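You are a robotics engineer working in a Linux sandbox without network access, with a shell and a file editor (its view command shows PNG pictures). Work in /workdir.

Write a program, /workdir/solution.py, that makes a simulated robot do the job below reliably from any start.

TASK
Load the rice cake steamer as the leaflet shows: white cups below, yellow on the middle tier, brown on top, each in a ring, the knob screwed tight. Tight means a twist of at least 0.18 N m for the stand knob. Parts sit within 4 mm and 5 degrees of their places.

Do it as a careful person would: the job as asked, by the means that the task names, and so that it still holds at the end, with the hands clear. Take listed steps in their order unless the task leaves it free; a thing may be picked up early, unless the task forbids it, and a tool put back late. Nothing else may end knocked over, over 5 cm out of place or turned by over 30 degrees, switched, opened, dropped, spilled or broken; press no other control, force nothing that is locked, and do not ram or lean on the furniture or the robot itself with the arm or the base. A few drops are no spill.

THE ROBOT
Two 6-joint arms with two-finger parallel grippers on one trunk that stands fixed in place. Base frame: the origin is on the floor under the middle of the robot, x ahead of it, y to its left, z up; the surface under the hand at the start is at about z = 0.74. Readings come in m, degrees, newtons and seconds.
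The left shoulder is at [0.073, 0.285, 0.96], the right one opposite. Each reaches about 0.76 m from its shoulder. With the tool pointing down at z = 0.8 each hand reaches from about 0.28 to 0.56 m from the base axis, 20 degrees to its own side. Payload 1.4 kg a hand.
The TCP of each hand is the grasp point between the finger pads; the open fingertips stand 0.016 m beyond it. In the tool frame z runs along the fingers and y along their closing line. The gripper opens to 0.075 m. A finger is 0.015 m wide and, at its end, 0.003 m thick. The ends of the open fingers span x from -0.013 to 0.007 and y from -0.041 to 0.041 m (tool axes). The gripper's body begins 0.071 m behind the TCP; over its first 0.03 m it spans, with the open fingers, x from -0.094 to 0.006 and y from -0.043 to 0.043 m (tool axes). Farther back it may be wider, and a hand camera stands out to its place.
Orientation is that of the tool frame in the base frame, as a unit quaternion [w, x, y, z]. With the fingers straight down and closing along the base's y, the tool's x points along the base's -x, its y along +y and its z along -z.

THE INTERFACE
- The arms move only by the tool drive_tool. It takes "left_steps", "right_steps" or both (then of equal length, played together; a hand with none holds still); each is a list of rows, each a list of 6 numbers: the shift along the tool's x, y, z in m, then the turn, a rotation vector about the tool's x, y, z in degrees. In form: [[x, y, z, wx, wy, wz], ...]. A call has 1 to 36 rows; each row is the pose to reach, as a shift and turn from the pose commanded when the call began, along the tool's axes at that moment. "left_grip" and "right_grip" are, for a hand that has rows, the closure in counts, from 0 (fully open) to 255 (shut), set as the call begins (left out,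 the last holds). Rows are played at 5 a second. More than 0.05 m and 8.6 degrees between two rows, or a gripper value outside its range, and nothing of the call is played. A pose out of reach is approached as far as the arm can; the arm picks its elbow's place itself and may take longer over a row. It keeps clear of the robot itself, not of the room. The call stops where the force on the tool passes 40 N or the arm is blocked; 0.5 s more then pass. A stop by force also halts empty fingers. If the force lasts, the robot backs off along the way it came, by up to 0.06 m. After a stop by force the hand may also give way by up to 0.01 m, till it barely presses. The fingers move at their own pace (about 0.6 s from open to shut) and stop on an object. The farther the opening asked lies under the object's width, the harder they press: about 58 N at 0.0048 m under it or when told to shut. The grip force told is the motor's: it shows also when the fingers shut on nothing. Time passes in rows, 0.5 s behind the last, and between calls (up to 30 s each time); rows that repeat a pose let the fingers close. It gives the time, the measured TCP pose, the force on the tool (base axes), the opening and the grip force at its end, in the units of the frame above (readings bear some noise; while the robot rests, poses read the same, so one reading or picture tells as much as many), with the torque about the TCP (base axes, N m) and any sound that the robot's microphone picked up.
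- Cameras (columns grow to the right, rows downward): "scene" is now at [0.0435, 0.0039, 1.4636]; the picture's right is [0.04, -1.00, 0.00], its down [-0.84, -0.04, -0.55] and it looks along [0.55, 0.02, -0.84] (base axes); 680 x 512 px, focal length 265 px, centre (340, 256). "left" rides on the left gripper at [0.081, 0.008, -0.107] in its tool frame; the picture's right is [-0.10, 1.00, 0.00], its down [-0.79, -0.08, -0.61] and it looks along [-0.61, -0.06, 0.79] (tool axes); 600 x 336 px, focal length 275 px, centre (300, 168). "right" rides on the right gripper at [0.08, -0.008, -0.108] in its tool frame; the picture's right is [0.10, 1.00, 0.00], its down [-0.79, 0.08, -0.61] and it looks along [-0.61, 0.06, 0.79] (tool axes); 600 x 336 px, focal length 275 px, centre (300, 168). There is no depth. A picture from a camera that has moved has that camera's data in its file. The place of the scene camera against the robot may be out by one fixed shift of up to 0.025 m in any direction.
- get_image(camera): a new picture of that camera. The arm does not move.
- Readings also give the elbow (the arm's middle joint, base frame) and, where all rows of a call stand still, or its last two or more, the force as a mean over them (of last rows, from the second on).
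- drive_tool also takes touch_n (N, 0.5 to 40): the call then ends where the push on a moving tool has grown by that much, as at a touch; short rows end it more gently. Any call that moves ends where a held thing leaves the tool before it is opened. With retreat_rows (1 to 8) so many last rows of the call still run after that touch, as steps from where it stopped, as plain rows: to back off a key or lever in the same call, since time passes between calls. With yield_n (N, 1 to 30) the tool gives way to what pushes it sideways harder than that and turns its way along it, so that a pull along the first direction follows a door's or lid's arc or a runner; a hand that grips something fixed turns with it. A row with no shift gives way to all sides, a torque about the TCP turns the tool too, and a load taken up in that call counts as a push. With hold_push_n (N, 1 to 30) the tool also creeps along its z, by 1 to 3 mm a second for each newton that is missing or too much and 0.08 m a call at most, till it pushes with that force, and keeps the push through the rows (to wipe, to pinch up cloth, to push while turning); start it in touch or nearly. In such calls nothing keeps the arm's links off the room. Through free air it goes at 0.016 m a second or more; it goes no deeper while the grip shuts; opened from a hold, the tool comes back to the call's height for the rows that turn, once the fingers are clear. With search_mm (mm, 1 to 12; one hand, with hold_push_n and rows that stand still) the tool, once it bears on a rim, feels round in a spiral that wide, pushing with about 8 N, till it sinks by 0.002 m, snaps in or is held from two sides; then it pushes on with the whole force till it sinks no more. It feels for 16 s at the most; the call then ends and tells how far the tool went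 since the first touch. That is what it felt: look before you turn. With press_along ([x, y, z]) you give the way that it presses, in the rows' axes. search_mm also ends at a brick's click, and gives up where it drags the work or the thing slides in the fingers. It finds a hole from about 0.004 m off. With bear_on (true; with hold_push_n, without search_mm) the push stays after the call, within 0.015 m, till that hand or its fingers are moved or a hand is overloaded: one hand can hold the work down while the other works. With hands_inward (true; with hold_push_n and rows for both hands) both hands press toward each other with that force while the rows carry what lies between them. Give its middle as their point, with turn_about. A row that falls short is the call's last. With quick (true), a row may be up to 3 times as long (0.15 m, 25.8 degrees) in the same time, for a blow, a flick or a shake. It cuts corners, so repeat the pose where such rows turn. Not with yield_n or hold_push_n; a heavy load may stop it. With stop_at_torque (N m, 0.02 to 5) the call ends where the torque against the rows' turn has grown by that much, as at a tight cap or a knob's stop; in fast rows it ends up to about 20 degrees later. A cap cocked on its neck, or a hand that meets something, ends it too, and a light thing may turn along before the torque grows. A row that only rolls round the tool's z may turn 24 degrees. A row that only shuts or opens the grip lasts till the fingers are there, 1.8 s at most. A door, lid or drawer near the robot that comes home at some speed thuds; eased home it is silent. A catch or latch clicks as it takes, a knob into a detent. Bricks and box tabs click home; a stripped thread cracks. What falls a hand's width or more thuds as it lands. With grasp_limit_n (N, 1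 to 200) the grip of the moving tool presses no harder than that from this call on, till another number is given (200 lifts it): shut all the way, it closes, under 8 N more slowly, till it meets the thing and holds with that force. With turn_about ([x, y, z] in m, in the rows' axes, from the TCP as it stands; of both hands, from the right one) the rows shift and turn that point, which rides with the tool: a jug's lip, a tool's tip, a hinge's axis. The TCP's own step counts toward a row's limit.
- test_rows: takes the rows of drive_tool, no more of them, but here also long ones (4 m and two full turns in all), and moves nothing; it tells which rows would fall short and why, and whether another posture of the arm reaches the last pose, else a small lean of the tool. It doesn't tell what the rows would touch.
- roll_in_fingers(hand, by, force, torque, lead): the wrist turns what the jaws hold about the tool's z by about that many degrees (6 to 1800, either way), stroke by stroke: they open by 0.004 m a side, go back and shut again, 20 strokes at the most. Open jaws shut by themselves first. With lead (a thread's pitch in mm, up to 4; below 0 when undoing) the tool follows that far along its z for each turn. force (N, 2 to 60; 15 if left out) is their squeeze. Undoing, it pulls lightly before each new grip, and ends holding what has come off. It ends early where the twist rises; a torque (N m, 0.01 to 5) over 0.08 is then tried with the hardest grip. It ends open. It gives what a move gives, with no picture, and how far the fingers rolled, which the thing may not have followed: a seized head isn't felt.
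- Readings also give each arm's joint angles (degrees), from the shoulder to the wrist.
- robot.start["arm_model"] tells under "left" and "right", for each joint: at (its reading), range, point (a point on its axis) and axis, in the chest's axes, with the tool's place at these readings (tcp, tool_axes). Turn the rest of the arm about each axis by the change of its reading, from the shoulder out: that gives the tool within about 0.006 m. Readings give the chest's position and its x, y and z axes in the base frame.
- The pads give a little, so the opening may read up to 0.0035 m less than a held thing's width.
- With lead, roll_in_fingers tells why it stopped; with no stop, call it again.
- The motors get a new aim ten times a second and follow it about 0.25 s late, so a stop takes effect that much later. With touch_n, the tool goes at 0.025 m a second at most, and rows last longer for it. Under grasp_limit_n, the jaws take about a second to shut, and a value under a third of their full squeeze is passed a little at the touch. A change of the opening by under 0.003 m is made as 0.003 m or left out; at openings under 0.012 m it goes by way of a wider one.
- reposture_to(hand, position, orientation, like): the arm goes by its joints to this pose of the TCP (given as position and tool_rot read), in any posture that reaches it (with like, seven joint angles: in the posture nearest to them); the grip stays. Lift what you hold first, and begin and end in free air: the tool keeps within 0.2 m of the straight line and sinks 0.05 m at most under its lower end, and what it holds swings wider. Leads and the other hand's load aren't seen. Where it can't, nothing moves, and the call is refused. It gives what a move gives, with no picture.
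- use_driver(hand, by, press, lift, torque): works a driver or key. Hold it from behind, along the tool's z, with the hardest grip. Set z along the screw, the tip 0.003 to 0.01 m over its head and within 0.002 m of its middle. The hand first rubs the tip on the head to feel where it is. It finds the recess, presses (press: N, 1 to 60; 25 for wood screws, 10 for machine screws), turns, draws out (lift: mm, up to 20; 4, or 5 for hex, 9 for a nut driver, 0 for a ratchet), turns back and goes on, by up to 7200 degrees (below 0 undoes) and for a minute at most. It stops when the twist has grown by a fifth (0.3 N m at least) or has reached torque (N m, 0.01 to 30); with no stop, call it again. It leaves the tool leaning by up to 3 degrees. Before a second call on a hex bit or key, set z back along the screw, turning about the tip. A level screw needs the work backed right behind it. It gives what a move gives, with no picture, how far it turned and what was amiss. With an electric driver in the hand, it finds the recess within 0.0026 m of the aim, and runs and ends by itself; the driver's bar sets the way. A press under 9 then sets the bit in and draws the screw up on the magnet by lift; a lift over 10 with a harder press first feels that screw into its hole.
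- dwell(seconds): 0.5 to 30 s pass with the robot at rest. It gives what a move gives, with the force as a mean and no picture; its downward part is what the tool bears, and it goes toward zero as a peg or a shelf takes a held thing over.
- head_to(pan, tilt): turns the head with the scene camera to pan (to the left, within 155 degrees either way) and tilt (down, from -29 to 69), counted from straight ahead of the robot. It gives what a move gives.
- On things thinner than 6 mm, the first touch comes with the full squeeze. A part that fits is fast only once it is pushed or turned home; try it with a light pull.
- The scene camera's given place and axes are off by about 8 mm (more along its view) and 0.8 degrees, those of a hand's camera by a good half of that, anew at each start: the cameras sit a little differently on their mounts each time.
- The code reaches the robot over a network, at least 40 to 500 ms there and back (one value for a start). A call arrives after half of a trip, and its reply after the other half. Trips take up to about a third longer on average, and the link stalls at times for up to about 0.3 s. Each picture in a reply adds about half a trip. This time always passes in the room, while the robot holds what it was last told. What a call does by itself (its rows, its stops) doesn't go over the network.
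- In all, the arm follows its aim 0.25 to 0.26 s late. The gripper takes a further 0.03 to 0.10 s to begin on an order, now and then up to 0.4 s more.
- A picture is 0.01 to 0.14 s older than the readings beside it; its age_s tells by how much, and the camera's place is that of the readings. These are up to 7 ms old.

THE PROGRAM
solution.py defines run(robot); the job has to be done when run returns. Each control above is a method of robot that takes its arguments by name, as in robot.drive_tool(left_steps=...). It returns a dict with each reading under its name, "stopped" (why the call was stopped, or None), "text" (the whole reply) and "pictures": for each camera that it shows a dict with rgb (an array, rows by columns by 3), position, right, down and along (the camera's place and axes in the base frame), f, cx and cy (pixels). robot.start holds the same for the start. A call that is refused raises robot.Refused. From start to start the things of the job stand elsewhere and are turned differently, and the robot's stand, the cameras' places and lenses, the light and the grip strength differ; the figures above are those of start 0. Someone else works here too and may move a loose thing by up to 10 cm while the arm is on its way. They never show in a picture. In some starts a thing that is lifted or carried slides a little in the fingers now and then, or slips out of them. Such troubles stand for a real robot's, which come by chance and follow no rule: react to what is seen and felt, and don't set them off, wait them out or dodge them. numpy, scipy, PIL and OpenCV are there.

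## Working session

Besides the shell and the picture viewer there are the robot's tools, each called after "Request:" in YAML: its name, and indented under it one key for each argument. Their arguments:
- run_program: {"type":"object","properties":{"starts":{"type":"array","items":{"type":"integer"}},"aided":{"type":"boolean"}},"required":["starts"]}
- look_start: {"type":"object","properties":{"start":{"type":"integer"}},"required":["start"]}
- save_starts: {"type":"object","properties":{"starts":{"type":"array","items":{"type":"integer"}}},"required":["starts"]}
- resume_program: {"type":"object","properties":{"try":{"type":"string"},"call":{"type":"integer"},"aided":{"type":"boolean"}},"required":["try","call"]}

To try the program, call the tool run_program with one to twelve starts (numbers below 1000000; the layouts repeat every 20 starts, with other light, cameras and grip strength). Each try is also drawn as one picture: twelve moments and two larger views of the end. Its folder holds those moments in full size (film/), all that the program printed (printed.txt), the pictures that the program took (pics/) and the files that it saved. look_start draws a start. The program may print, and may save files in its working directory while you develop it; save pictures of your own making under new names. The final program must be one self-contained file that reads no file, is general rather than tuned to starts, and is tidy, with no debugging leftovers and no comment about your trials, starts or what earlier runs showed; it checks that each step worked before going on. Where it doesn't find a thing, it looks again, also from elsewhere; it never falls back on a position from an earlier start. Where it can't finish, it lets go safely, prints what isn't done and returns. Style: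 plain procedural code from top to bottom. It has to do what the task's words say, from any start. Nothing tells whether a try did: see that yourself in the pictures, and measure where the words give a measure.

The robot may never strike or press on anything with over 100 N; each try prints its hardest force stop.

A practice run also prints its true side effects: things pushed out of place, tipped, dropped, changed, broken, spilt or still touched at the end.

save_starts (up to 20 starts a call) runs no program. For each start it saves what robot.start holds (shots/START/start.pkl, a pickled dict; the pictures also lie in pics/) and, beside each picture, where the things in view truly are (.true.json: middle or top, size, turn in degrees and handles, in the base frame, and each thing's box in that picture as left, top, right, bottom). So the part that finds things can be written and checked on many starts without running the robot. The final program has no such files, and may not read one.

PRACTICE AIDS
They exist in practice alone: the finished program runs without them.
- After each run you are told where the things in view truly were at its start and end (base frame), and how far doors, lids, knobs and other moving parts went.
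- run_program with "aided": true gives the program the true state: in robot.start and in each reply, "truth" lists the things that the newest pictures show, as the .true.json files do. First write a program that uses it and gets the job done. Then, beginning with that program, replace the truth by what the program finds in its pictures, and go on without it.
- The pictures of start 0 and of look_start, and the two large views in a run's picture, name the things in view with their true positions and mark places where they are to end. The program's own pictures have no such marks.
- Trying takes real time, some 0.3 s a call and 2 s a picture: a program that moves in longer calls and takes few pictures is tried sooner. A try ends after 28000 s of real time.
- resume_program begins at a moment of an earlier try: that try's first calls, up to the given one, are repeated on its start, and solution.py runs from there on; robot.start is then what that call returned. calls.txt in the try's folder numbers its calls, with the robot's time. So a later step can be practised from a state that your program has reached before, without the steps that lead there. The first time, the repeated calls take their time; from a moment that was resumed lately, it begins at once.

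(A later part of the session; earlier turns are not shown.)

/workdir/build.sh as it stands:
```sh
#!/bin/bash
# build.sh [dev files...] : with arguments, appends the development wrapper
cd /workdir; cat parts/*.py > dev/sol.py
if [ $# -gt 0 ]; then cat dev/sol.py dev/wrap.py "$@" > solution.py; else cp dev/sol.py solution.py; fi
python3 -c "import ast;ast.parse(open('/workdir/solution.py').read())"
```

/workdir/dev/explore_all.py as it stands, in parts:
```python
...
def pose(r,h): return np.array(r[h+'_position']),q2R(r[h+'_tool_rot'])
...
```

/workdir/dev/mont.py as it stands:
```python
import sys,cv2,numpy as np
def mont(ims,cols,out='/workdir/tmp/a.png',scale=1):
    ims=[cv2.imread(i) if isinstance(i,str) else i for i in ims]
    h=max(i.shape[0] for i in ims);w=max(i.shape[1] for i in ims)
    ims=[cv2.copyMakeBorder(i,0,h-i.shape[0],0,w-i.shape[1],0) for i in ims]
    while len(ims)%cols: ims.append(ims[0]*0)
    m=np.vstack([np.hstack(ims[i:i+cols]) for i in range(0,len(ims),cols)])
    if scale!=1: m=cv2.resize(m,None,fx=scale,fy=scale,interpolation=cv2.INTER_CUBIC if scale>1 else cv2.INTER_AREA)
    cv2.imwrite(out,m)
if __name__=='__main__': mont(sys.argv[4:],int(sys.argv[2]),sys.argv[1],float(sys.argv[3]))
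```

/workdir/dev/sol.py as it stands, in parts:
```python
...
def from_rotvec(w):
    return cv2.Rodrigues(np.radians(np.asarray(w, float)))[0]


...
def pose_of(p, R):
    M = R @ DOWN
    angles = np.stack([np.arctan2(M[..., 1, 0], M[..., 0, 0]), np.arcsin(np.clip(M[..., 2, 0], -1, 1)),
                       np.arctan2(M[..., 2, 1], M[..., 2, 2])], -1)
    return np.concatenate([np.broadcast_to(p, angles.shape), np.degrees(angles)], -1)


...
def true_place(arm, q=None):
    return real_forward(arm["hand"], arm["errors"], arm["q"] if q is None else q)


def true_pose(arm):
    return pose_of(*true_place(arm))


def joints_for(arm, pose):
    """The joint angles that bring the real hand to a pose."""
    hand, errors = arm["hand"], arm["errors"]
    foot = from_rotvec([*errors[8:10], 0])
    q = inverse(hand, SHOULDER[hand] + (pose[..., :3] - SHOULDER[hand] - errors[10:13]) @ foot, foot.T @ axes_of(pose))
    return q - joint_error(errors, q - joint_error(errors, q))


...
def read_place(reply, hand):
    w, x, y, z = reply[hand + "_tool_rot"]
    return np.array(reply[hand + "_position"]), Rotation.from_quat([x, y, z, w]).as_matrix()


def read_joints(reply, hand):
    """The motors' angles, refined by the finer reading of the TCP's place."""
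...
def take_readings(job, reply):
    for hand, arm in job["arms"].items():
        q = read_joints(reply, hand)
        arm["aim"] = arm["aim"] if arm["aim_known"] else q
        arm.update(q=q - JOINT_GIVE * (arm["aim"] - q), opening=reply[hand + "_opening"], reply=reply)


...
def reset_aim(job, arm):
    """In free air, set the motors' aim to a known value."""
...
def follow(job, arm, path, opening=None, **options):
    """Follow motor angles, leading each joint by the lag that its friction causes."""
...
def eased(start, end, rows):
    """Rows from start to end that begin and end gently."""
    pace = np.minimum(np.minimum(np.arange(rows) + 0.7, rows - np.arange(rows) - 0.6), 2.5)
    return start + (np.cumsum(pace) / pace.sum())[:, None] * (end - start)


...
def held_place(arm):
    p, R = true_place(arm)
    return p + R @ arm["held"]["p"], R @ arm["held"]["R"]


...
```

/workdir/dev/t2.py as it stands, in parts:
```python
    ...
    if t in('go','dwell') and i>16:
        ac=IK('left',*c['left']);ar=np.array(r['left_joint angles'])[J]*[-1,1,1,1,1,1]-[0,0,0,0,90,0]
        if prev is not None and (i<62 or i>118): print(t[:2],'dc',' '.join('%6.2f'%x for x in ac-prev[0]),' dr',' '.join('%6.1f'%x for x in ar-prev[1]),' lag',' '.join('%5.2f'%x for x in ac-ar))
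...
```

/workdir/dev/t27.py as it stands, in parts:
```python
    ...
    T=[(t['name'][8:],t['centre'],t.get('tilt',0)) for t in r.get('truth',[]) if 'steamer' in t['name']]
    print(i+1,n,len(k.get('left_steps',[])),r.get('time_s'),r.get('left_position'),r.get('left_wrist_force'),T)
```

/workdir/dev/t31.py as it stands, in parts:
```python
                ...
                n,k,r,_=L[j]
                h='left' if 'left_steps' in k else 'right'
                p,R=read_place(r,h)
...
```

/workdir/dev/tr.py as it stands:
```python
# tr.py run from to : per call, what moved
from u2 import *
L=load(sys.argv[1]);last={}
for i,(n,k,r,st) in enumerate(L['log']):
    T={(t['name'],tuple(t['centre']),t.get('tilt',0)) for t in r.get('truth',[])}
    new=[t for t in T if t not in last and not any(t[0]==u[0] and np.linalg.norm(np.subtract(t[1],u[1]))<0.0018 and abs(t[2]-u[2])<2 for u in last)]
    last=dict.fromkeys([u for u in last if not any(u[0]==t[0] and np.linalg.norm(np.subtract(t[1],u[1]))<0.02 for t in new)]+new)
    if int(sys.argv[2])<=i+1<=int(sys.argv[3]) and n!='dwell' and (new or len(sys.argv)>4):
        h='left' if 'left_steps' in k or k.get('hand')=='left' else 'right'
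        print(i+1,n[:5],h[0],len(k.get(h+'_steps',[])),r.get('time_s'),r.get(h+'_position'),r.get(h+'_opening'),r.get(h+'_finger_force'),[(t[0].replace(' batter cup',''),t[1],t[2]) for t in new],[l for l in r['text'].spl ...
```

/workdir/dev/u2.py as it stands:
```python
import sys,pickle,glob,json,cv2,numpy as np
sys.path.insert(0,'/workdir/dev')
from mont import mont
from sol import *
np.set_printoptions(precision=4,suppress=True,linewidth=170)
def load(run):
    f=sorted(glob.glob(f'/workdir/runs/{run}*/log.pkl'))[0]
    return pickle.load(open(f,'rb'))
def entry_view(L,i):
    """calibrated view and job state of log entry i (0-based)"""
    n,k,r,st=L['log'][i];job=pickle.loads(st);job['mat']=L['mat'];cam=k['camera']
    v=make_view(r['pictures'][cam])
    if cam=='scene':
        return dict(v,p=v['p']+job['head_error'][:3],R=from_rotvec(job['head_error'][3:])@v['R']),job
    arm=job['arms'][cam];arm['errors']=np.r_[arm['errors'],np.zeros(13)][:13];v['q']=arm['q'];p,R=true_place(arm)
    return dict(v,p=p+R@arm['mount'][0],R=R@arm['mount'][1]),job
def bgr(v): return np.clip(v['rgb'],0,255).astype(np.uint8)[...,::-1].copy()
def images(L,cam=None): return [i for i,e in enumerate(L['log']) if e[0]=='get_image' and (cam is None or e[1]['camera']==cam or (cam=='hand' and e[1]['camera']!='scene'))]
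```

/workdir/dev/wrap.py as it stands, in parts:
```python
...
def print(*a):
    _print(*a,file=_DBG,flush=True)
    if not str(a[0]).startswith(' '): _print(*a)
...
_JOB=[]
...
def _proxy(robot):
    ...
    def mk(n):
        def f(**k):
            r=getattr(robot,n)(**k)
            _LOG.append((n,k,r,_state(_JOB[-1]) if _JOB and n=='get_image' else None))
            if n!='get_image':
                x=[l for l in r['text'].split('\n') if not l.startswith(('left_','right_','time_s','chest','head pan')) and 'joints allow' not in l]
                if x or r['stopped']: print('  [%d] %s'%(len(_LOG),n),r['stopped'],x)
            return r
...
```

```bash
cd /workdir; awk -F'[][]' '$2>=134 && $2<=180 || $2>=342 && $2<=457' runs/029_start41/debug.txt | cut -c1-130; python3 dev/tr.py 029_start41 345 456 | cut -c1-260
```

```text
  [134] see_top True [-0.5  0.1 -0.7] 0.0
  [134] check_ring True 0.64 [-1.2  1.2 -1.7] lean 3.9 (0.1s)
  [134] plan_move right white [ 0.603 -0.037  0.777] take [26. 35.] leave [47. 35.] ring 2 (0.1s)
  [138] see_again  True 0.63 [ 0.7  0.7 -0.5] lean 1.1
  [141] see_again  True 0.45 [ 0.9  0.1 -0.2] lean 1.5
  [143] trim True n=2 from [-3.6 -2.7] z 0.0 to [1.8 0.8]
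  [146] straight True off [ -1.2  -0.8 -12.1] room 31.4 (0.0s)
  [149] see_again held True 0.43 [ 0.4  2.  -0.6] lean 0.8
  [149] see_top True [0.6 1.3 1.8] -0.1
  [150] straight True off [ -3.4  -2.7 -12.5] room 8.7 (0.0s)
  [151] straight True off [2.  3.  6.5] room 2.0 (0.0s)
  [154] see_again held True 0.40 [-0.3 -0.9  0.4] lean 1.1
  [154] see_top True [ 0.  -0.6 -0.3] -0.1
  [155] straight True off [ -2.4  -3.1 -12. ] room 13.9 (0.0s)
  [158] see_again held True 0.40 [-0.3 -0.3 -0.3] lean 5.6
  [158] see_top True [ 0.9 -0.9  0. ] -0.1
  [159] straight True off [ -2.1  -3.1 -10.8] room 20.6 (0.0s)
  [160] straight True off [-0.3 -0.6 -6.4] room 16.4 (0.0s)
  [160] put_in_ring FAILED (0.7s)
  [163] see_again held True 0.40 [-0.   0.2  2.3] lean 8.2
  [163] see_top True [-0.9  2.7  0.3] 0.3
  [164] straight True off [-2.  -3.5 -9.7] room 22.3 (0.0s)
  [165] straight True off [-0.4 -1.  -8.8] room 18.5 (0.0s)
  [168] see_again held True 0.41 [-0.3 -0.5  0.2] lean 1.0
  [168] see_top True [ 0.4 -2.7 -0.7] -0.2
  [169] straight True off [ -3.7  -3.  -11.3] room 23.0 (0.0s)
  [170] straight True off [-0.4 -1.  -9.4] room 19.3 (0.0s)
  [172] see_again held True 0.40 [ 0.1 -0.3  0.2] lean 3.5
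  [172] see_top True [-0.1  0.2 -0.1] -0.0
  [173] straight True off [ -4.   -2.7 -11.1] room 29.8 (0.0s)
  [174] straight True off [ -1.8  -2.  -14.2] room 28.1 (0.0s)
  [174] put_in_ring FAILED (0.6s)
  [177] sink n=1 off [-1.1  0.3 -1.1]
  [179] straight True off [ 1.1 -1.8 -7.2] room 67.1 (0.0s)
  [179] plan_move left white [0.428 0.093 0.778] take [-29.   5.] leave [-93.   5.] ring 2 (0.2s)
  [342] plan_move left yellow [0.405 0.045 0.778] take [-52.  20.] leave [22. 20.] ring 0 (0.1s)
  [347] see_again  True 0.79 [-0.   0.1  0. ] lean 0.2
  [350] see_again  True 0.72 [ 0.6  0.1 -1.2] lean 0.7
  [351] trim True n=1 from [-3.5  2. ] z 0.0 to [ 0.2 -1.7]
  [358] see_again held True 0.37 [-0.1 -0.4 -0.1] lean 1.3
  [358] see_top False [0. 0. 0.] 0.0
  [362] see_top True [-20.8   9.1  -1.7] -4.6
  [362] find_stand True (0.1s)
  [362] put_in_ring FAILED (0.7s)
  [367] see_again held True 0.54 [ 1.3  0.9 -1.2] lean 4.7
  [367] see_top True [10.  -1.5  1.7] -0.4
  [367] put_in_ring FAILED (0.3s)
  [371] sink n=1 off [-0.3  0.7 -2.4]
  [373] plan_move left yellow [0.548 0.337 0.778] take [-71.  20.] leave [37. 20.] ring 0 (0.0s)
  [378] see_again  True 0.76 [ 0.1 -0.3 -0.3] lean 0.5
  [383] see_again  True 0.68 [-0.8 -0.9  0.5] lean 0.6
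  [383] trim True n=0 from [-0.5  1.4] z 0.0 to [-0.5  1.4]
  [390] see_again held True 0.56 [ 0.8  0.6 -1. ] lean 1.7
  [390] see_top False [0. 0. 0.] -0.0
  [393] see_top True [-8.6  3.1 -1.9] 3.4
  [393] find_stand True (0.1s)
  [393] put_in_ring FAILED (0.5s)
  [396] see_again held True 0.48 [ 1.2  0.4 -1.2] lean 3.0
  [396] see_top True [ 2.3 -1.4  1. ] -0.0
  [398] trim True n=1 from [ 1.3 -1.5] z 14.1 to [-0.7  0.7]
  [400] sink n=2 off [0.9 1.1 2.3]
  [402] straight True off [  2.    1.2 -16. ] room 2.2 (0.0s)
  [405] see_top True [5.7 0.4 0. ] -0.0
  [405] check_ring True 0.46 [-0.4  0.9 -2.6] lean 3.1 (0.1s)
  [409] see_top False [0. 0. 0.] -0.0
  [409] check_ring None 0.16 [ 4.  -1.4  8.5] lean 0.5 (0.1s)
  [409] check_ring None 0.12 [-0.1  8.5  1.2] lean 6.1 (0.0s)
  [409] check_ring False 0.61 [-12.9  -0.3  -4.9] lean 6.1 (0.0s)
  [409] check_ring None 0.11 [ 0.5 -3.7  1.5] lean 18.7 (0.0s)
  [412] see_top True [-21.   -0.2   0.1] 3.0
  [412] check_ring None 0.03 [-0.   0.1  0.9] lean 1.6 (0.1s)
  [412] check_ring True 0.74 [ 0.1 -1.1  0.3] lean 1.1 (0.0s)
  [412] check_ring True 0.49 [-1.4  0.4 -0.7] lean 1.0 (0.0s)
  [415] see_top True [-1.  -0.  -0.7] -0.1
  [415] check_ring False 0.64 [-2.2  4.  -6.5] lean 26.9 (0.1s)
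  [415] plan_move left yellow [0.549 0.161 0.837] take [-16.  15.] leave [-16.  15.] ring 3 (0.1s)
  [419] see_again  True 0.74 [-2.2  1.8  7.2] lean 7.9
  [420] straight True off [-6.9  1.7 -0.7] room 22.8 (0.0s)
  [423] see_again  True 0.68 [-2.2 -0.9 -1.8] lean 7.5
  [424] trim True n=1 from [-2.2  1.9] z 0.0 to [0.4 0.4]
  [427] straight True off [ 4.3 -1.2 -8.3] room 10.1 (0.0s)
  [430] see_again held True 0.56 [ 0.5 -0.2 -0.1] lean 7.4
  [430] see_top True [ 2.4 -0.9  0.1] -0.0
  [431] straight True off [-6.8  6.1 -6.7] room 38.4 (0.0s)
  [433] trim True n=2 from [-4.8  6.1] z 3.8 to [-0.1 -0.1]
  [434] sink n=1 off [-0.2  0.2 -1.7]
  [439] see_top False [0. 0. 0.] 0.0
  [439] check_ring True 0.68 [-4.   1.6 -0.1] lean 0.6 (0.1s)
  [439] plan_move left yellow [0.466 0.169 0.834] take [-100.    0.] leave [-58.   0.] ring None (2.5s)
  [442] see_again  True 0.63 [-0.2 -0.6 -1.1] lean 27.8
  [445] see_again  True 0.68 [1.9 0.3 4.1] lean 20.1
  [445] trim True n=0 from [-1.8 -0.5] z 0.0 to [-1.8 -0.5]
  [451] sink n=1 off [-1.6  1.7 -5.3]
  [453] plan_move left yellow [0.404 0.052 0.778] take [-43.   5.] leave [-123.    5.] ring 2 (0.1s)
  [456] see_again  False 0.34 [17.   9.  -0.2] lean 2.7
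  [456] take FAILED (0.9s)
354 drive l 8 657.2 [0.4072, 0.0569, 0.8142] 0.0457 18.5 [('yellow', (0.406, 0.044, 0.805), 0)] []
355 drive l 24 663.0 [0.5773, 0.2264, 0.8687] 0.0457 18.7 [('yellow', (0.593, 0.222, 0.884), 4)] []
359 drive l 11 668.7 [0.4614, 0.1493, 0.959] 0.0457 17.8 [('white', (0.483, 0.238, 0.785), 0), ('steamer stand', (0.519, 0.2, 0.829), 0), ('white', (0.557, 0.233, 0.785), 0), ('yellow', (0.461, 0.145, 0.944), 9), ('yellow', (0.492, 0.2, 0.834), 81), ('yellow',
363 drive l 22 676.5 [0.5576, 0.2351, 0.8575] 0.0455 16.5 [('yellow', (0.578, 0.234, 0.873), 11)] []
368 drive l 22 685.7 [0.5495, 0.3366, 0.8244] 0.0455 17.2 [('yellow', (0.545, 0.331, 0.813), 2)] []
369 drive l 5 687.4 [0.5519, 0.3415, 0.821] 0.0455 16.9 [('yellow', (0.548, 0.336, 0.81), 2)] []
370 drive l 7 689.4 [0.5507, 0.3386, 0.7829] 0.0455 17.2 [('yellow', (0.549, 0.336, 0.773), 2)] []
371 drive l 7 691.5 [0.5484, 0.3401, 0.775] 0.0455 17.0 [('yellow', (0.546, 0.336, 0.765), 2)] []
372 drive l 4 693.1 [0.5492, 0.3404, 0.7751] 0.0675 0.1 [('yellow', (0.554, 0.159, 0.83), 9), ('yellow', (0.546, 0.335, 0.764), 0), ('yellow', (0.484, 0.24, 0.827), 0), ('yellow', (0.492, 0.197, 0.835), 82)] []
386 drive l 8 712.9 [0.547, 0.3392, 0.8131] 0.0455 18.7 [('yellow', (0.546, 0.335, 0.805), 0)] []
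387 drive l 22 718.1 [0.5717, 0.2372, 0.8758] 0.0455 18.3 [('yellow', (0.571, 0.237, 0.869), 1)] []
388 drive l 5 719.8 [0.5726, 0.2294, 0.8778] 0.0455 18.8 [('yellow', (0.571, 0.23, 0.87), 1)] []
391 drive l 11 724.4 [0.4518, 0.1564, 0.9628] 0.0455 18.4 [('steamer stand', (0.521, 0.201, 0.829), 0), ('yellow', (0.481, 0.168, 0.834), 77), ('white', (0.56, 0.236, 0.785), 0), ('yellow', (0.553, 0.161, 0.83), 9), ('yellow', (0.455, 0.151, 0.956), 2), ('whit
394 drive l 17 730.1 [0.5578, 0.2347, 0.8748] 0.0455 18.7 [('yellow', (0.559, 0.236, 0.868), 3)] []
397 drive l 8 733.9 [0.5623, 0.233, 0.854] 0.0455 18.8 [('yellow', (0.562, 0.232, 0.847), 2)] []
399 drive l 7 737.7 [0.557, 0.2351, 0.8393] 0.0455 18.2 [('yellow', (0.558, 0.234, 0.832), 2)] []
401 drive l 4 741.2 [0.5559, 0.2348, 0.8323] 0.0625 0.1 [('yellow', (0.56, 0.235, 0.827), 0)] []
406 drive l 12 749.3 [0.4892, 0.2048, 0.8979] 0.0751 0.1 [('yellow', (0.544, 0.236, 0.827), 0), ('white', (0.47, 0.167, 0.785), 0), ('yellow', (0.541, 0.162, 0.829), 8), ('steamer tier', (0.507, 0.2, 0.831), 0), ('white', (0.548, 0.235, 0.785), 0), ('white', (
427 drive l 8 781.7 [0.5472, 0.1678, 0.8803] 0.0459 19.1 [('yellow', (0.544, 0.161, 0.865), 8)] []
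428 drive l 5 783.4 [0.5436, 0.168, 0.8778] 0.0459 18.4 [('yellow', (0.541, 0.163, 0.863), 9)] []
431 drive l 7 787.0 [0.537, 0.1719, 0.8473] 0.0459 19.3 [('yellow', (0.539, 0.168, 0.836), 2)] []
432 drive l 5 788.6 [0.5405, 0.1674, 0.8477] 0.0459 19.4 [('yellow', (0.543, 0.162, 0.837), 1)] []
434 drive l 7 792.4 [0.5394, 0.1685, 0.8369] 0.0459 18.5 [('yellow', (0.542, 0.163, 0.826), 2), ('yellow', (0.544, 0.236, 0.827), 2), ('steamer tier', (0.507, 0.2, 0.831), 2), ('yellow', (0.472, 0.237, 0.829), 2)] []
435 drive l 4 793.9 [0.5392, 0.1684, 0.8357] 0.0619 0.1 [('yellow', (0.544, 0.236, 0.827), 0), ('yellow', (0.472, 0.237, 0.827), 0), ('steamer tier', (0.507, 0.2, 0.831), 0), ('yellow', (0.541, 0.163, 0.827), 0)] []
448 drive l 8 817.7 [0.471, 0.1806, 0.8762] 0.0452 18.6 [('yellow', (0.471, 0.159, 0.878), 79)] []
449 drive l 16 821.8 [0.4128, 0.0648, 0.8154] 0.0452 18.3 [('yellow', (0.419, 0.045, 0.816), 84)] []
450 drive l 7 823.8 [0.4125, 0.0645, 0.7807] 0.0452 18.0 [('yellow', (0.419, 0.044, 0.782), 84)] []
451 drive l 7 825.9 [0.41, 0.0679, 0.7715] 0.0452 18.6 [('yellow', (0.416, 0.047, 0.772), 82)] []
452 drive l 4 827.4 [0.4156, 0.0702, 0.7738] 0.068 0.0 [('yellow', (0.428, 0.057, 0.771), 79)] []
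```

```bash
cd /workdir/dev; cat > t33.py <<'E'
from u2 import *
ims=[]
for run,idx in (('029_start42',(466,469)),('029_start41',(347,358,362,367))):
    L=load(run)
    for i in idx:
        v,jb=entry_view(L,i-1);a=bgr(v);cv2.putText(a,str(i),(5,20),0,0.6,(0,255,0),2);ims.append(a)
mont(ims,2,scale=0.9)
L=load('029_start41')
for i in range(353,357):
    n,k,r,_=L['log'][i];print(i+1,n,r.get('left_position'),r.get('left_wrist_force'),r.get('left_joint angles'),r.get('left_elbow'),[l for l in r['text'].split('\n') if not l.startswith(('left_','right_','time_s','chest','head pan'))])
r0=L['log'][353][2];p0,R0=read_place(r0,'left')
for row in L['log'][354][1]['left_steps']:
    print(pose_of(p0+R0@row[:3],R0@from_rotvec(row[3:])).round(3))
E
python3 t33.py
```

```text
354 drive_tool [0.4072, 0.0569, 0.8142] [-1.0, 0.0, -2.5] [34.0, 36.3, 0.0, 94.7, 33.6, 83.4, -15.8] [0.2059, 0.2011, 1.173] ["left joints allow a turn about the tool's z of: [100.0, -140.0]"]
355 drive_tool [0.5773, 0.2264, 0.8687] [2.9, -0.2, 0.2] [8.7, 65.1, 0.0, 29.2, 73.4, 99.5, 29.7] [0.3161, 0.261, 1.0711] ["left joints allow a turn about the tool's z of: [20.0, -80.0]"]
356 dwell [0.5763, 0.2267, 0.8667] [2.2, -0.4, -0.4] [8.7, 65.1, 0.0, 29.7, 73.3, 99.5, 29.7] [0.3161, 0.261, 1.0711] []
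357 dwell [0.5763, 0.2267, 0.8667] [2.4, -0.9, -0.4] [8.7, 65.0, 0.0, 29.7, 73.3, 99.5, 29.7] [0.3161, 0.261, 1.0711] []
[  0.413   0.064   0.816 -48.782  16.313  -1.968]
[  0.424   0.079   0.83  -45.695  16.137  -1.63 ]
[  0.438   0.103   0.851 -41.98   15.963  -1.062]
[  0.45    0.126   0.872 -38.263  15.909  -0.897]
[  0.461   0.149   0.892 -34.695  15.87   -0.734]
[  0.466   0.163   0.904 -32.614  15.852  -0.639]
[  0.468   0.167   0.907 -32.02   15.848  -0.611]
[  0.473   0.173   0.897 -30.315  15.451  -0.61 ]
[  0.48    0.191   0.887 -26.187  14.512  -0.562]
[  0.489   0.219   0.884 -20.225  14.516  -0.145]
[  0.496   0.247   0.881 -14.263  14.552   0.269]
[ 0.502  0.275  0.878 -8.3   14.621  0.676]
[ 0.505  0.303  0.875 -2.574 14.717  1.058]
[ 0.506  0.319  0.874  0.768 14.787  1.275]
[ 0.507  0.324  0.873  1.722 14.808  1.337]
[ 0.509  0.313  0.872  2.658 13.851  1.546]
[ 0.523  0.298  0.868  6.545 14.045  2.142]
[ 0.543  0.274  0.862 12.267 14.426  2.968]
[ 0.561  0.25   0.857 17.768 14.891  3.689]
[ 0.571  0.235  0.855 20.983 15.206  4.071]
[ 0.573  0.231  0.854 21.903 15.302  4.174]
[ 0.573  0.231  0.854 21.903 15.302  4.174]
[ 0.573  0.231  0.854 21.903 15.302  4.174]
[ 0.573  0.231  0.854 21.903 15.302  4.174]
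```

View /workdir/tmp/a.png

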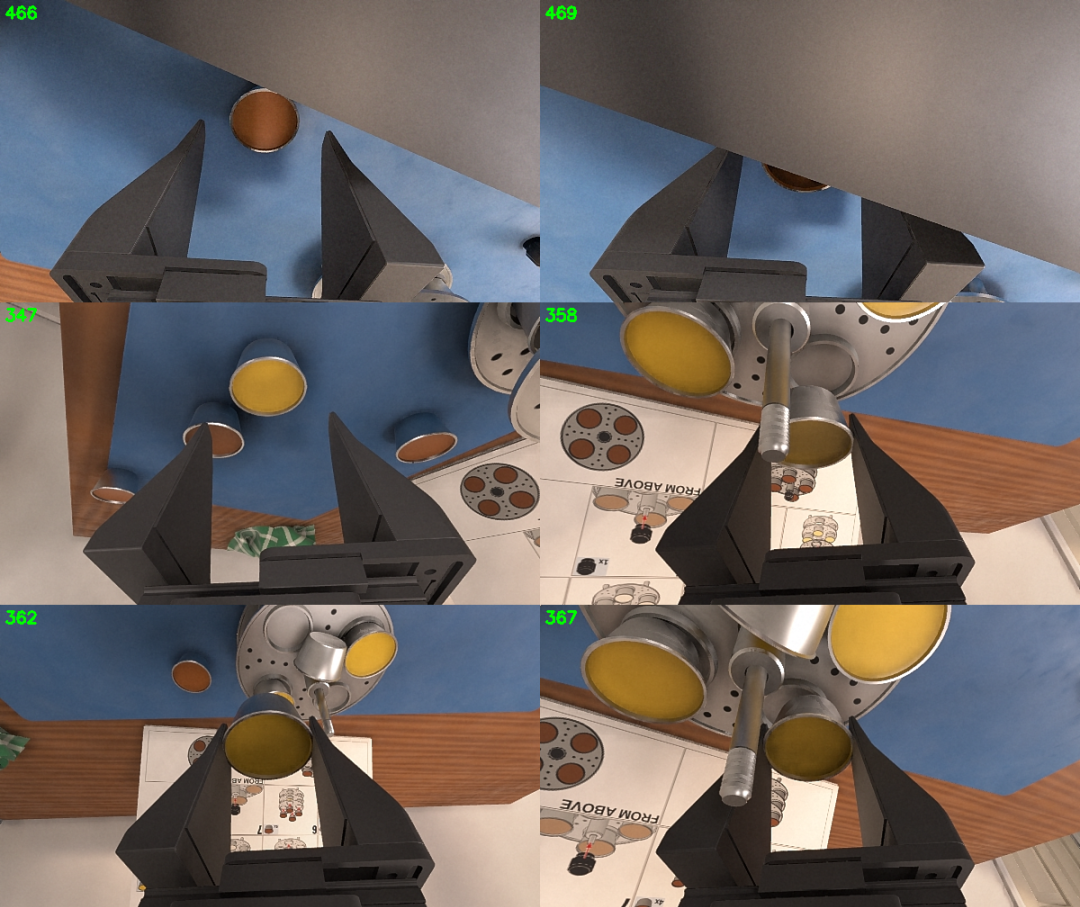

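```bash
cd /workdir/dev; cat > t34.py <<'E'
from u2 import *
import os
rows=[]
for f in sorted(glob.glob('/workdir/runs/02[789]*/log.pkl')):
    if 'start40' in f: continue
    L=pickle.load(open(f,'rb'));end=pickle.loads(L['end']);ref={};run=f.split('/')[-2]
    for i,(n,k,r,st) in enumerate(L['log']):
        if n!='drive_tool': continue
        h='left' if 'left_steps' in k else 'right';arm=end['arms'][h]
        if not(abs(r[h+'_opening']-0.046)<0.002 and r[h+'_finger_force']>8): ref.pop(h,None);continue
        q=read_joints(r,h);p,R=true_place(arm,q)
        T=[t for t in r['truth'] if 'cup' in t['name']]
        if not T: continue
        t=min(T,key=lambda t:np.linalg.norm(t['centre']-p));c=np.array(t['centre'])
        if np.linalg.norm(c-p)>0.05: continue
        loc=R.T@(c-p);ref.setdefault(h,loc)
        rows.append((run,i+1,h,q,R@(loc-ref[h])*1000,t['tilt'],p,np.array(r[h+'_wrist_force'])))
pickle.dump(rows,open('/workdir/tmp/held.pkl','wb'))
d=np.array([r[4] for r in rows]);print(len(rows),np.percentile(np.linalg.norm(d,axis=1),[50,75,90,97,99]))
for r in rows:
    if np.linalg.norm(r[4])>9: print(r[0],r[1],r[2][0],r[3].round(),r[4].round(),r[5],r[6].round(3),r[7])
print('stretched:')
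for r in sorted(rows,key=lambda r:r[3][2])[:14]: print(r[0],r[1],r[2][0],r[3].round(),r[4].round(),r[5],r[6].round(3),r[7])
E
python3 t34.py | cut -c1-150 | head -70
```

```text
1388 [1.8214 2.7234 3.7373 5.1208 6.0617]
029_start41 313 l [-14.  65.  29.  72.  -9. -22.] [10. -5. 15.] 3 [0.568 0.163 0.871] [ 2.6 -0.4  0.1]
029_start41 355 l [-9. 65. 29. 73.  9. 30.] [17. -2. 24.] 4 [0.575 0.224 0.871] [ 2.9 -0.2  0.2]
029_start41 363 l [-7. 68. 26. 80.  8. 37.] [23.  1. 26.] 11 [0.556 0.233 0.858] [ 4.5 -0.8 -0.3]
stretched:
027_start36 84 r [38. 62. 20. 88. -1.  2.] [1. 0. 2.] 4 [ 0.442 -0.006  0.93 ] [-0.9 -1.8  0.2]
027_start36 83 r [38. 62. 20. 88. -1.  2.] [0. 0. 2.] 4 [ 0.442 -0.006  0.93 ] [ 0.1 -1.2 -0.3]
027_start36 81 r [38. 62. 20. 88. -1.  2.] [ 0. -0.  2.] 4 [ 0.442 -0.007  0.93 ] [-1.4 -1.  -1.1]
027_start36 82 r [38. 62. 20. 88. -1.  2.] [ 0. -1.  2.] 4 [ 0.442 -0.007  0.93 ] [-1.5 -0.8 -0.9]
027_start36 237 r [38. 62. 21. 88. -0.  2.] [ 1. -3.  1.] 3 [ 0.438 -0.004  0.926] [ 0.   0.1 -1. ]
027_start36 236 r [38. 62. 21. 88. -0.  2.] [ 1. -2. -0.] 3 [ 0.438 -0.004  0.926] [-0.1 -0.6 -0.5]
027_start36 235 r [38. 62. 21. 88. -0.  2.] [ 1. -2.  0.] 3 [ 0.438 -0.004  0.926] [-0.5 -0.4 -1.5]
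027_start36 234 r [38. 62. 21. 88. -0.  2.] [ 1. -2.  0.] 3 [ 0.438 -0.004  0.926] [-0.3 -0.4  0. ]
028_start46 233 r [ 37.  67.  21.  88.  -0. -36.] [ 4.  0. -0.] 1 [0.432 0.016 0.89 ] [ 0.1 -1.  -0.4]
028_start46 232 r [ 37.  67.  21.  88.  -0. -36.] [ 4.  0. -0.] 1 [0.432 0.016 0.89 ] [-0.4  0.2  0.3]
028_start46 50 r [40. 73. 21. 83.  4. 16.] [ 2. -0.  0.] 2 [0.433 0.017 0.835] [ 0.5 -0.1 -0.2]
028_start46 231 r [ 37.  66.  21.  88.  -0. -36.] [ 3.  0. -0.] 1 [0.432 0.016 0.891] [ 0.  -0.3 -0.6]
028_start46 230 r [ 37.  67.  22.  88.  -0. -36.] [3. 0. 0.] 1 [0.432 0.016 0.889] [-0.7 -0.4 -1.2]
028_start46 164 r [39. 71. 22. 87.  3.  2.] [ 3. -1. -0.] 2 [0.421 0.005 0.852] [-0.3  0.1 -0.4]
```

```bash
cd /workdir; ls runs/029_start41 runs/029_start41/film; sed -n '311,316p;353,360p' runs/029_start41/calls.txt | cut -c1-160; awk -F'[][]' '$2>=299 && $2<=326' runs/029_start41/debug.txt | cut -c1-130; cd dev; cat > t35.py <<'E'
from u2 import *
L=load('029_start41')
print([t for t in L['log'][357][2]['truth'] if 'leaflet' in t['name'] or 'stand' in t['name']])
for i in (312,354,362,386,393,275):
    n,k,r,_=L['log'][i];prev=[e for e in L['log'][:i] if e[3]][-1];job=pickle.loads(prev[3]);nxt=pickle.loads([e for e in L['log'][i:] if e[3]][0][3])['arms']['left']
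    print(i+1,'aim',nxt['aim'].round(1),'aim-q',(nxt['aim']-nxt['q']).round(1),'pose',true_pose(nxt).round(3),r['left_torque'])
print(nxt['errors'])
E
python3 t35.py
```

```text
runs/029_start41:
calls.txt
debug.txt
film
film.png
log.pkl
pics
printed.txt
solution.py
state_211.pkl
state_241.pkl
state_40.pkl

runs/029_start41/film:
00_0s.png
01_48s.png
02_100s.png
03_167s.png
04_268s.png
05_412s.png
06_637s.png
07_785s.png
08_937s.png
09_1162s.png
10_1392s.png
11_1659s.png
311 571.2 s drive_tool
312 573.4 s drive_tool
313 577.2 s drive_tool
314 578.4 s dwell
315 579.6 s dwell
316 579.8 s get_image
353 654.9 s drive_tool
354 657.2 s drive_tool
355 663.0 s drive_tool
356 664.2 s dwell
357 665.3 s dwell
358 665.5 s get_image
359 668.7 s drive_tool
360 669.8 s dwell
  [299] straight True off [-0.1 -1.7 -7.3] room 19.1 (0.0s)
  [299] plan_move left yellow [0.404 0.043 0.778] take [-52.  20.] leave [-38.  20.] ring 3 (0.2s)
  [304] see_again  True 0.78 [ 0.  -0.1 -0.1] lean 0.1
  [307] see_again  True 0.72 [ 1.1  0.1 -0.9] lean 0.5
  [309] trim True n=2 from [-3.8  1.2] z 0.0 to [ 1.3 -0.3]
  [316] see_again held True 0.44 [ 1.5 -1.3 -1.3] lean 1.2
  [316] see_top True [ 4.2 -2.   1.6] -0.2
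  [317] straight True off [-4.8  2.2  3.9] room 12.1 (0.0s)
  [320] trim True n=3 from [-4.9  2.5] z 14.4 to [ 0.2 -0.5]
  [321] sink n=1 off [-1.1  0.5 -2.2]
  [323] straight True off [ 4.4 -1.3 -8.9] room 2.6 (0.0s)
  [326] see_top True [ 2.4 -0.3  0.2] 0.0
  [326] check_ring True 0.45 [ 0.1 -0.4 -2.6] lean 1.9 (0.1s)
  [326] plan_move right yellow [ 0.494 -0.181  0.778] take [15.  5.] leave [45.  5.] ring None (2.3s)
[{'name': 'steamer stand', 'centre': [0.522, 0.201, 0.829], 'size': [0.165, 0.165, 0.159], 'yaw': -3.0, 'tilt': 0, 'foot_top_z': [0.75, 0.909]}, {'name': 'stand knob', 'centre': [0.375, 0.311, 0.762], 'size': [0.03, 0.03, 0.025], 'yaw': 157.0, 'tilt': 0, 'foot_top_z': [0.75, 0.775]}]
313 aim [-13.7  65.3  28.7  72.   -9.5 -22.7] aim-q [ 0.   0.3 -1.1  0.2 -0.8 -0.5] pose [  0.566   0.163   0.869 -37.757  19.226  -0.34 ] [0.05, 0.0, 0.04]
355 aim [-8.7 64.5 29.6 72.8 10.3 30.2] aim-q [-0.  -0.5 -0.1 -0.5  0.9  0.6] pose [ 0.574  0.224  0.868 21.547 18.775  0.678] [-0.04, 0.04, -0.03]
363 aim [-7.4 67.2 24.1 81.   7.6 36. ] aim-q [-0.3 -0.8 -2.1  0.8 -0.6 -0.6] pose [ 0.556  0.234  0.856 29.558 12.975  1.241] [0.02, 0.03, 0.04]
387 aim [-9.  62.5 33.8 73.8 14.6 45.5] aim-q [-0.2  1.3 -0.6  0.6  0.9  0.6] pose [ 0.571  0.227  0.881 37.509 20.699 -0.798] [-0.01, -0.07, -0.02]
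394 aim [-8.7 56.8 44.9 67.4 14.6 45.7] aim-q [-0.1  1.5 -1.3 -0.8  0.5  0.6] pose [ 0.556  0.232  0.878 37.667 20.427  0.095] [0.0, 0.03, -0.03]Traceback (most recent call last):
  File "/workdir/dev/t35.py", line 6, in <module>
    print(i+1,'aim',nxt['aim'].round(1),'aim-q',(nxt['aim']-nxt['q']).round(1),'pose',true_pose(nxt).round(3),r['left_torque'])
                                                                                                              ~^^^^^^^^^^^^^^^
KeyError: 'left_torque'
```

```bash
cd /workdir/dev; cat > t35.py <<'E'
from u2 import *
L=load('029_start41');last=None
for i,(n,k,r,_) in enumerate(L['log']):
    s=[(t['centre'],t['tilt'],t['yaw']) for t in r['truth'] if t['name']=='steamer stand']
    if s and s!=last and i<400: print(i+1,n[:5],s,r.get('left_position'));last=s
for i in list(range(311,317))+list(range(353,360))+[362,363,364]:
    n,k,r,_=L['log'][i];print(i+1,n[:5],r.get('left_position'),[(t['centre'],t['tilt']) for t in r['truth'] if 'yellow' in t['name']])
E
python3 t35.py
```

```text
1 head_ [([0.534, 0.192, 0.829], 0, -2.0)] [0.3166, 0.2326, 0.9858]
66 drive [([0.532, 0.192, 0.829], 0, -3.0)] [0.3537, 0.0703, 0.811]
327 drive [([0.522, 0.201, 0.829], 0, -3.0)] [0.1738, 0.513, 0.9823]
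359 drive [([0.519, 0.2, 0.829], 0, -3.0)] [0.4614, 0.1493, 0.959]
391 drive [([0.521, 0.201, 0.829], 0, -3.0)] [0.4518, 0.1564, 0.9628]
312 drive [0.4089, 0.0564, 0.8137] [([0.409, 0.043, 0.805], 0), ([0.496, -0.183, 0.764], 0), ([0.492, 0.158, 0.827], 1), ([0.496, 0.232, 0.827], 1)]
313 drive [0.5691, 0.1664, 0.8695] [([0.579, 0.157, 0.876], 3), ([0.496, -0.183, 0.764], 0), ([0.492, 0.158, 0.827], 1), ([0.496, 0.232, 0.827], 1)]
314 dwell [0.5677, 0.1669, 0.8675] [([0.563, 0.161, 0.857], 2), ([0.496, -0.183, 0.764], 0), ([0.492, 0.158, 0.827], 1), ([0.496, 0.232, 0.827], 1)]
315 dwell [0.5676, 0.1669, 0.8674] [([0.563, 0.161, 0.856], 2), ([0.496, -0.183, 0.764], 0), ([0.492, 0.158, 0.827], 1), ([0.496, 0.232, 0.827], 1)]
316 get_i None [([0.563, 0.161, 0.856], 2), ([0.496, -0.183, 0.764], 0), ([0.492, 0.158, 0.827], 1), ([0.496, 0.232, 0.827], 1)]
317 drive [0.5674, 0.1613, 0.8575] [([0.565, 0.156, 0.847], 1), ([0.496, -0.183, 0.764], 0), ([0.492, 0.158, 0.827], 1), ([0.496, 0.232, 0.827], 1)]
354 drive [0.4072, 0.0569, 0.8142] [([0.555, 0.16, 0.827], 0), ([0.406, 0.044, 0.805], 0), ([0.48, 0.17, 0.827], 0), ([0.489, 0.241, 0.827], 0)]
355 drive [0.5773, 0.2264, 0.8687] [([0.555, 0.16, 0.827], 0), ([0.593, 0.222, 0.884], 4), ([0.48, 0.17, 0.827], 0), ([0.489, 0.241, 0.827], 0)]
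356 dwell [0.5763, 0.2267, 0.8667] [([0.555, 0.16, 0.827], 0), ([0.57, 0.226, 0.856], 2), ([0.48, 0.17, 0.827], 0), ([0.489, 0.241, 0.827], 0)]
357 dwell [0.5763, 0.2267, 0.8667] [([0.555, 0.16, 0.827], 0), ([0.57, 0.226, 0.856], 2), ([0.48, 0.17, 0.827], 0), ([0.489, 0.241, 0.827], 0)]
358 get_i None [([0.555, 0.16, 0.827], 0), ([0.57, 0.226, 0.856], 2), ([0.48, 0.17, 0.827], 0), ([0.489, 0.241, 0.827], 0)]
359 drive [0.4614, 0.1493, 0.959] [([0.551, 0.154, 0.832], 17), ([0.461, 0.145, 0.944], 9), ([0.492, 0.2, 0.834], 81), ([0.488, 0.243, 0.827], 1)]
360 dwell [0.4628, 0.1486, 0.9614] [([0.551, 0.156, 0.83], 9), ([0.467, 0.142, 0.951], 10), ([0.492, 0.2, 0.834], 81), ([0.488, 0.243, 0.827], 1)]
363 drive [0.5576, 0.2351, 0.8575] [([0.551, 0.156, 0.83], 9), ([0.578, 0.234, 0.873], 11), ([0.492, 0.2, 0.834], 81), ([0.488, 0.243, 0.827], 1)]
364 dwell [0.5596, 0.235, 0.8579] [([0.551, 0.156, 0.83], 9), ([0.554, 0.237, 0.846], 7), ([0.492, 0.2, 0.834], 81), ([0.488, 0.243, 0.827], 1)]
365 dwell [0.5582, 0.2349, 0.8564] [([0.551, 0.156, 0.83], 9), ([0.551, 0.237, 0.844], 7), ([0.492, 0.2, 0.834], 81), ([0.488, 0.243, 0.827], 1)]
```

```bash
cd /workdir; cat > dev/e14.py <<'E'
def dev_main(robot):
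    L=_pk.load(open('/workdir/runs/029_start41/log.pkl','rb'))['log']
    def show(tag,r):
        T=[(t['centre'],t['tilt']) for t in r['truth'] if 'yellow' in t['name'] and t['centre'][2]>0.835]
        print(tag,r.get('time_s'),r.get('left_position'),r.get('left_joint angles'),r.get('left_wrist_force'),T)
    k=L[354][1]
    show('move',robot.drive_tool(**k))
    for i in range(8): show('img',robot.get_image(camera='left' if i%2==0 else 'scene'))
    show('dwell',robot.dwell(seconds=0.5))
E
./build.sh dev/e14.py
```

```text
(no output)
```

Request:
resume_program:
  try: "029_start41"
  call: 354
  aided: true

```text
start 41: the program ran to its end; ended at 666 s after 10 calls; force stops 0; side effects: cups yellow1 is still touched; picture: runs/030_start41/film.png
truly, at the start (base frame, m): steamer stand middle [0.534, 0.192, 0.829], turned -2.0 degrees; white batter cup middle [0.34, -0.09, 0.764], turned 8.0 degrees; white batter cup middle [0.365, 0.047, 0.764], turned 32.0 degrees; white batter cup middle [0.604, -0.035, 0.764], turned 171.0 degrees; white batter cup middle [0.642, -0.143, 0.764], turned 18.0 degrees; steamer tier middle [0.559, 0.404, 0.771], turned -69.0 degrees; yellow batter cup middle [0.427, -0.208, 0.764], turned -5.0 degrees; yellow batter cup middle [0.496, -0.183, 0.764], turned 91.0 degrees; yellow batter cup middle [0.509, -0.032, 0.764], turned 171.0 degrees; yellow batter cup middle [0.495, -0.103, 0.764], turned 91.0 degrees; steamer tier middle [0.406, 0.536, 0.771], turned -49.0 degrees; brown batter cup middle [0.342, -0.184, 0.764], turned 18.0 degrees; brown batter cup middle [0.363, 0.167, 0.764], turned 152.0 degrees; brown batter cup middle [0.561, 0.059, 0.764], turned -44.0 degrees; brown batter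 cup middle [0.398, -0.025, 0.764], turned 91.0 degrees; stand knob middle [0.375, 0.311, 0.762], turned 157.0 degrees
truly, at the end (base frame, m): steamer stand middle [0.522, 0.201, 0.829], turned -3.0 degrees; white batter cup middle [0.482, 0.166, 0.785], turned 129.0 degrees; steamer tier middle [0.522, 0.201, 0.831], turned -97.0 degrees; yellow batter cup middle [0.555, 0.16, 0.827], turned 40.0 degrees; yellow batter cup middle [0.569, 0.225, 0.855], turned -165.0 degrees; yellow batter cup middle [0.48, 0.17, 0.827], turned -128.0 degrees; yellow batter cup middle [0.489, 0.241, 0.827], turned 93.0 degrees; steamer tier middle [0.406, 0.536, 0.771], turned -49.0 degrees; brown batter cup middle [0.342, -0.184, 0.764], turned 18.0 degrees; brown batter cup middle [0.363, 0.168, 0.764], turned 152.0 degrees; brown batter cup middle [0.561, 0.059, 0.764], turned -44.0 degrees; brown batter cup middle [0.398, -0.025, 0.764], turned 91.0 degrees; stand knob middle [0.375, 0.311, 0.762], turned 157.0 degrees; blue prep board middle [0.488, 0.202, 0.745], turned -89.0 degrees; rice cake steamer leaflet middle [0.801, 0.149, 0.873], turned -96.0 degrees
move 662.8 [0.5767, 0.2261, 0.8684] [8.8, 65.6, 0.0, 28.2, 74.2, 99.4, 29.8] [3.4, -0.8, 0.2] [([0.597, 0.22, 0.89], 5)]
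img None None None None [([0.593, 0.221, 0.885], 4)]
img None None None None [([0.587, 0.222, 0.877], 3)]
img None None None None [([0.581, 0.223, 0.868], 1)]
img None None None None [([0.574, 0.224, 0.861], 1)]
img None None None None [([0.569, 0.225, 0.855], 2)]
img None None None None [([0.569, 0.225, 0.855], 2)]
img None None None None [([0.569, 0.225, 0.855], 2)]
img None None None None [([0.569, 0.225, 0.855], 2)]
dwell 666.1 [0.5761, 0.2262, 0.8663] [8.8, 65.6, 0.0, 28.7, 73.9, 99.5, 29.8] [2.1, -0.4, -0.2] [([0.569, 0.225, 0.855], 2)]
```

```bash
cd /workdir/dev; cat > t36.py <<'E'
from u2 import *
L=load('030');ims=[]
for n,k,r,_ in L['log'][1:7]:
    c=k['camera'];a=r['pictures'][c]['rgb'][...,::-1].copy();print(c,r['pictures'][c]['position'],r['pictures'][c].get('age_s'),[x for x in r if x not in('pictures','truth')],r['text'][:200].replace('\n','|'))
    if c=='scene': a=cv2.resize(a[60:228,130:430],None,fx=2,fy=2,interpolation=cv2.INTER_CUBIC)
    ims.append(a)
mont(ims,2,scale=0.9)
E
python3 t36.py
```

```text
left [0.477  0.1915 0.9515] 0.03 ['stopped', 'text', 'taken'] taken
scene [0.0387 0.0228 1.4619] 0.033 ['stopped', 'text', 'taken'] taken
left [0.4772 0.1915 0.9514] 0.046 ['stopped', 'text', 'taken'] taken
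scene [0.0387 0.0228 1.4619] 0.039 ['stopped', 'text', 'taken'] taken
left [0.4765 0.1917 0.9497] 0.022 ['stopped', 'text', 'taken'] taken
scene [0.0387 0.0228 1.4619] 0.052 ['stopped', 'text', 'taken'] taken
```

View /workdir/tmp/a.png

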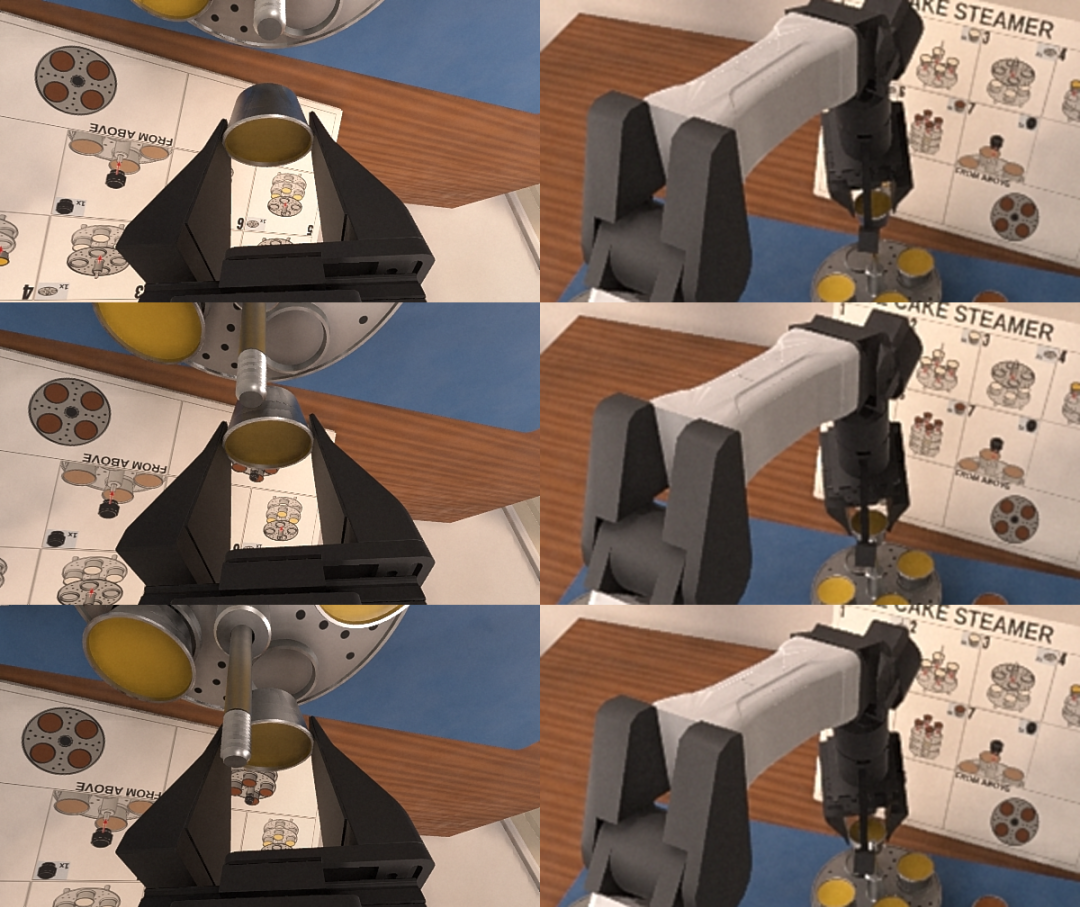

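```bash
cd /workdir; cat > dev/e14.py <<'E'
def dev_main(robot):
    L=_pk.load(open('/workdir/runs/029_start41/log.pkl','rb'))
    job=_pk.loads(L['log'][357][3]);job.update(robot=robot,mat=L['mat']);_JOB.append(job);arm=job['arms']['left']
    print(' errors',arm['errors'])
    def dev(r):
        p,R=held_place(arm);c=p-0.014*R[:,2]
        t=min([t for t in r['truth'] if 'yellow' in t['name']],key=lambda t:np.linalg.norm(t['centre']-c))
        return '%s/%d'%(((t['centre']-c)*1000).round().astype(int),t['tilt'])
    def show(tag):
        s=[dev(arm['reply'])];f=arm['reply']['left_wrist_force']
        for i in range(2): take_readings(job,robot.dwell(seconds=0.5));s.append(dev(arm['reply']))
        print(tag,arm['q'].round(),f,' '.join(s))
    take_readings(job,robot.dwell(seconds=0.5));reset_aim(job,arm)
    go=lambda pose,st=0.032: follow(job,arm,joints_for(arm,eased(true_pose(arm),np.array(pose,float),int(np.linalg.norm(true_pose(arm)[:3]-pose[:3])/st+2.8))))
    go([0.42,0.06,0.96,-30,20,0]);go([0.45,0.36,0.96,0,20,0]);show('start')
    A=[0.45,0.36,0.88,0,20,0]
    for tag,B,st in (('r55',[0.55,0.36,0.88,0,20,0],0.032),('r57',[0.57,0.36,0.88,0,20,0],0.032),('r58',[0.58,0.36,0.88,0,20,0],0.032),('r58 slow',[0.58,0.36,0.88,0,20,0],0.012),
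                     ('r59',[0.59,0.36,0.88,0,20,0],0.032),('low r60',[0.60,0.36,0.82,0,20,0],0.032),('t10 r535',[0.535,0.36,0.88,0,10,0],0.032),('t30 r615',[0.615,0.36,0.88,0,30,0],0.032)):
        go(A);show(' back');go(B,st);show(tag)
E
./build.sh dev/e14.py
```

```text
(no output)
```

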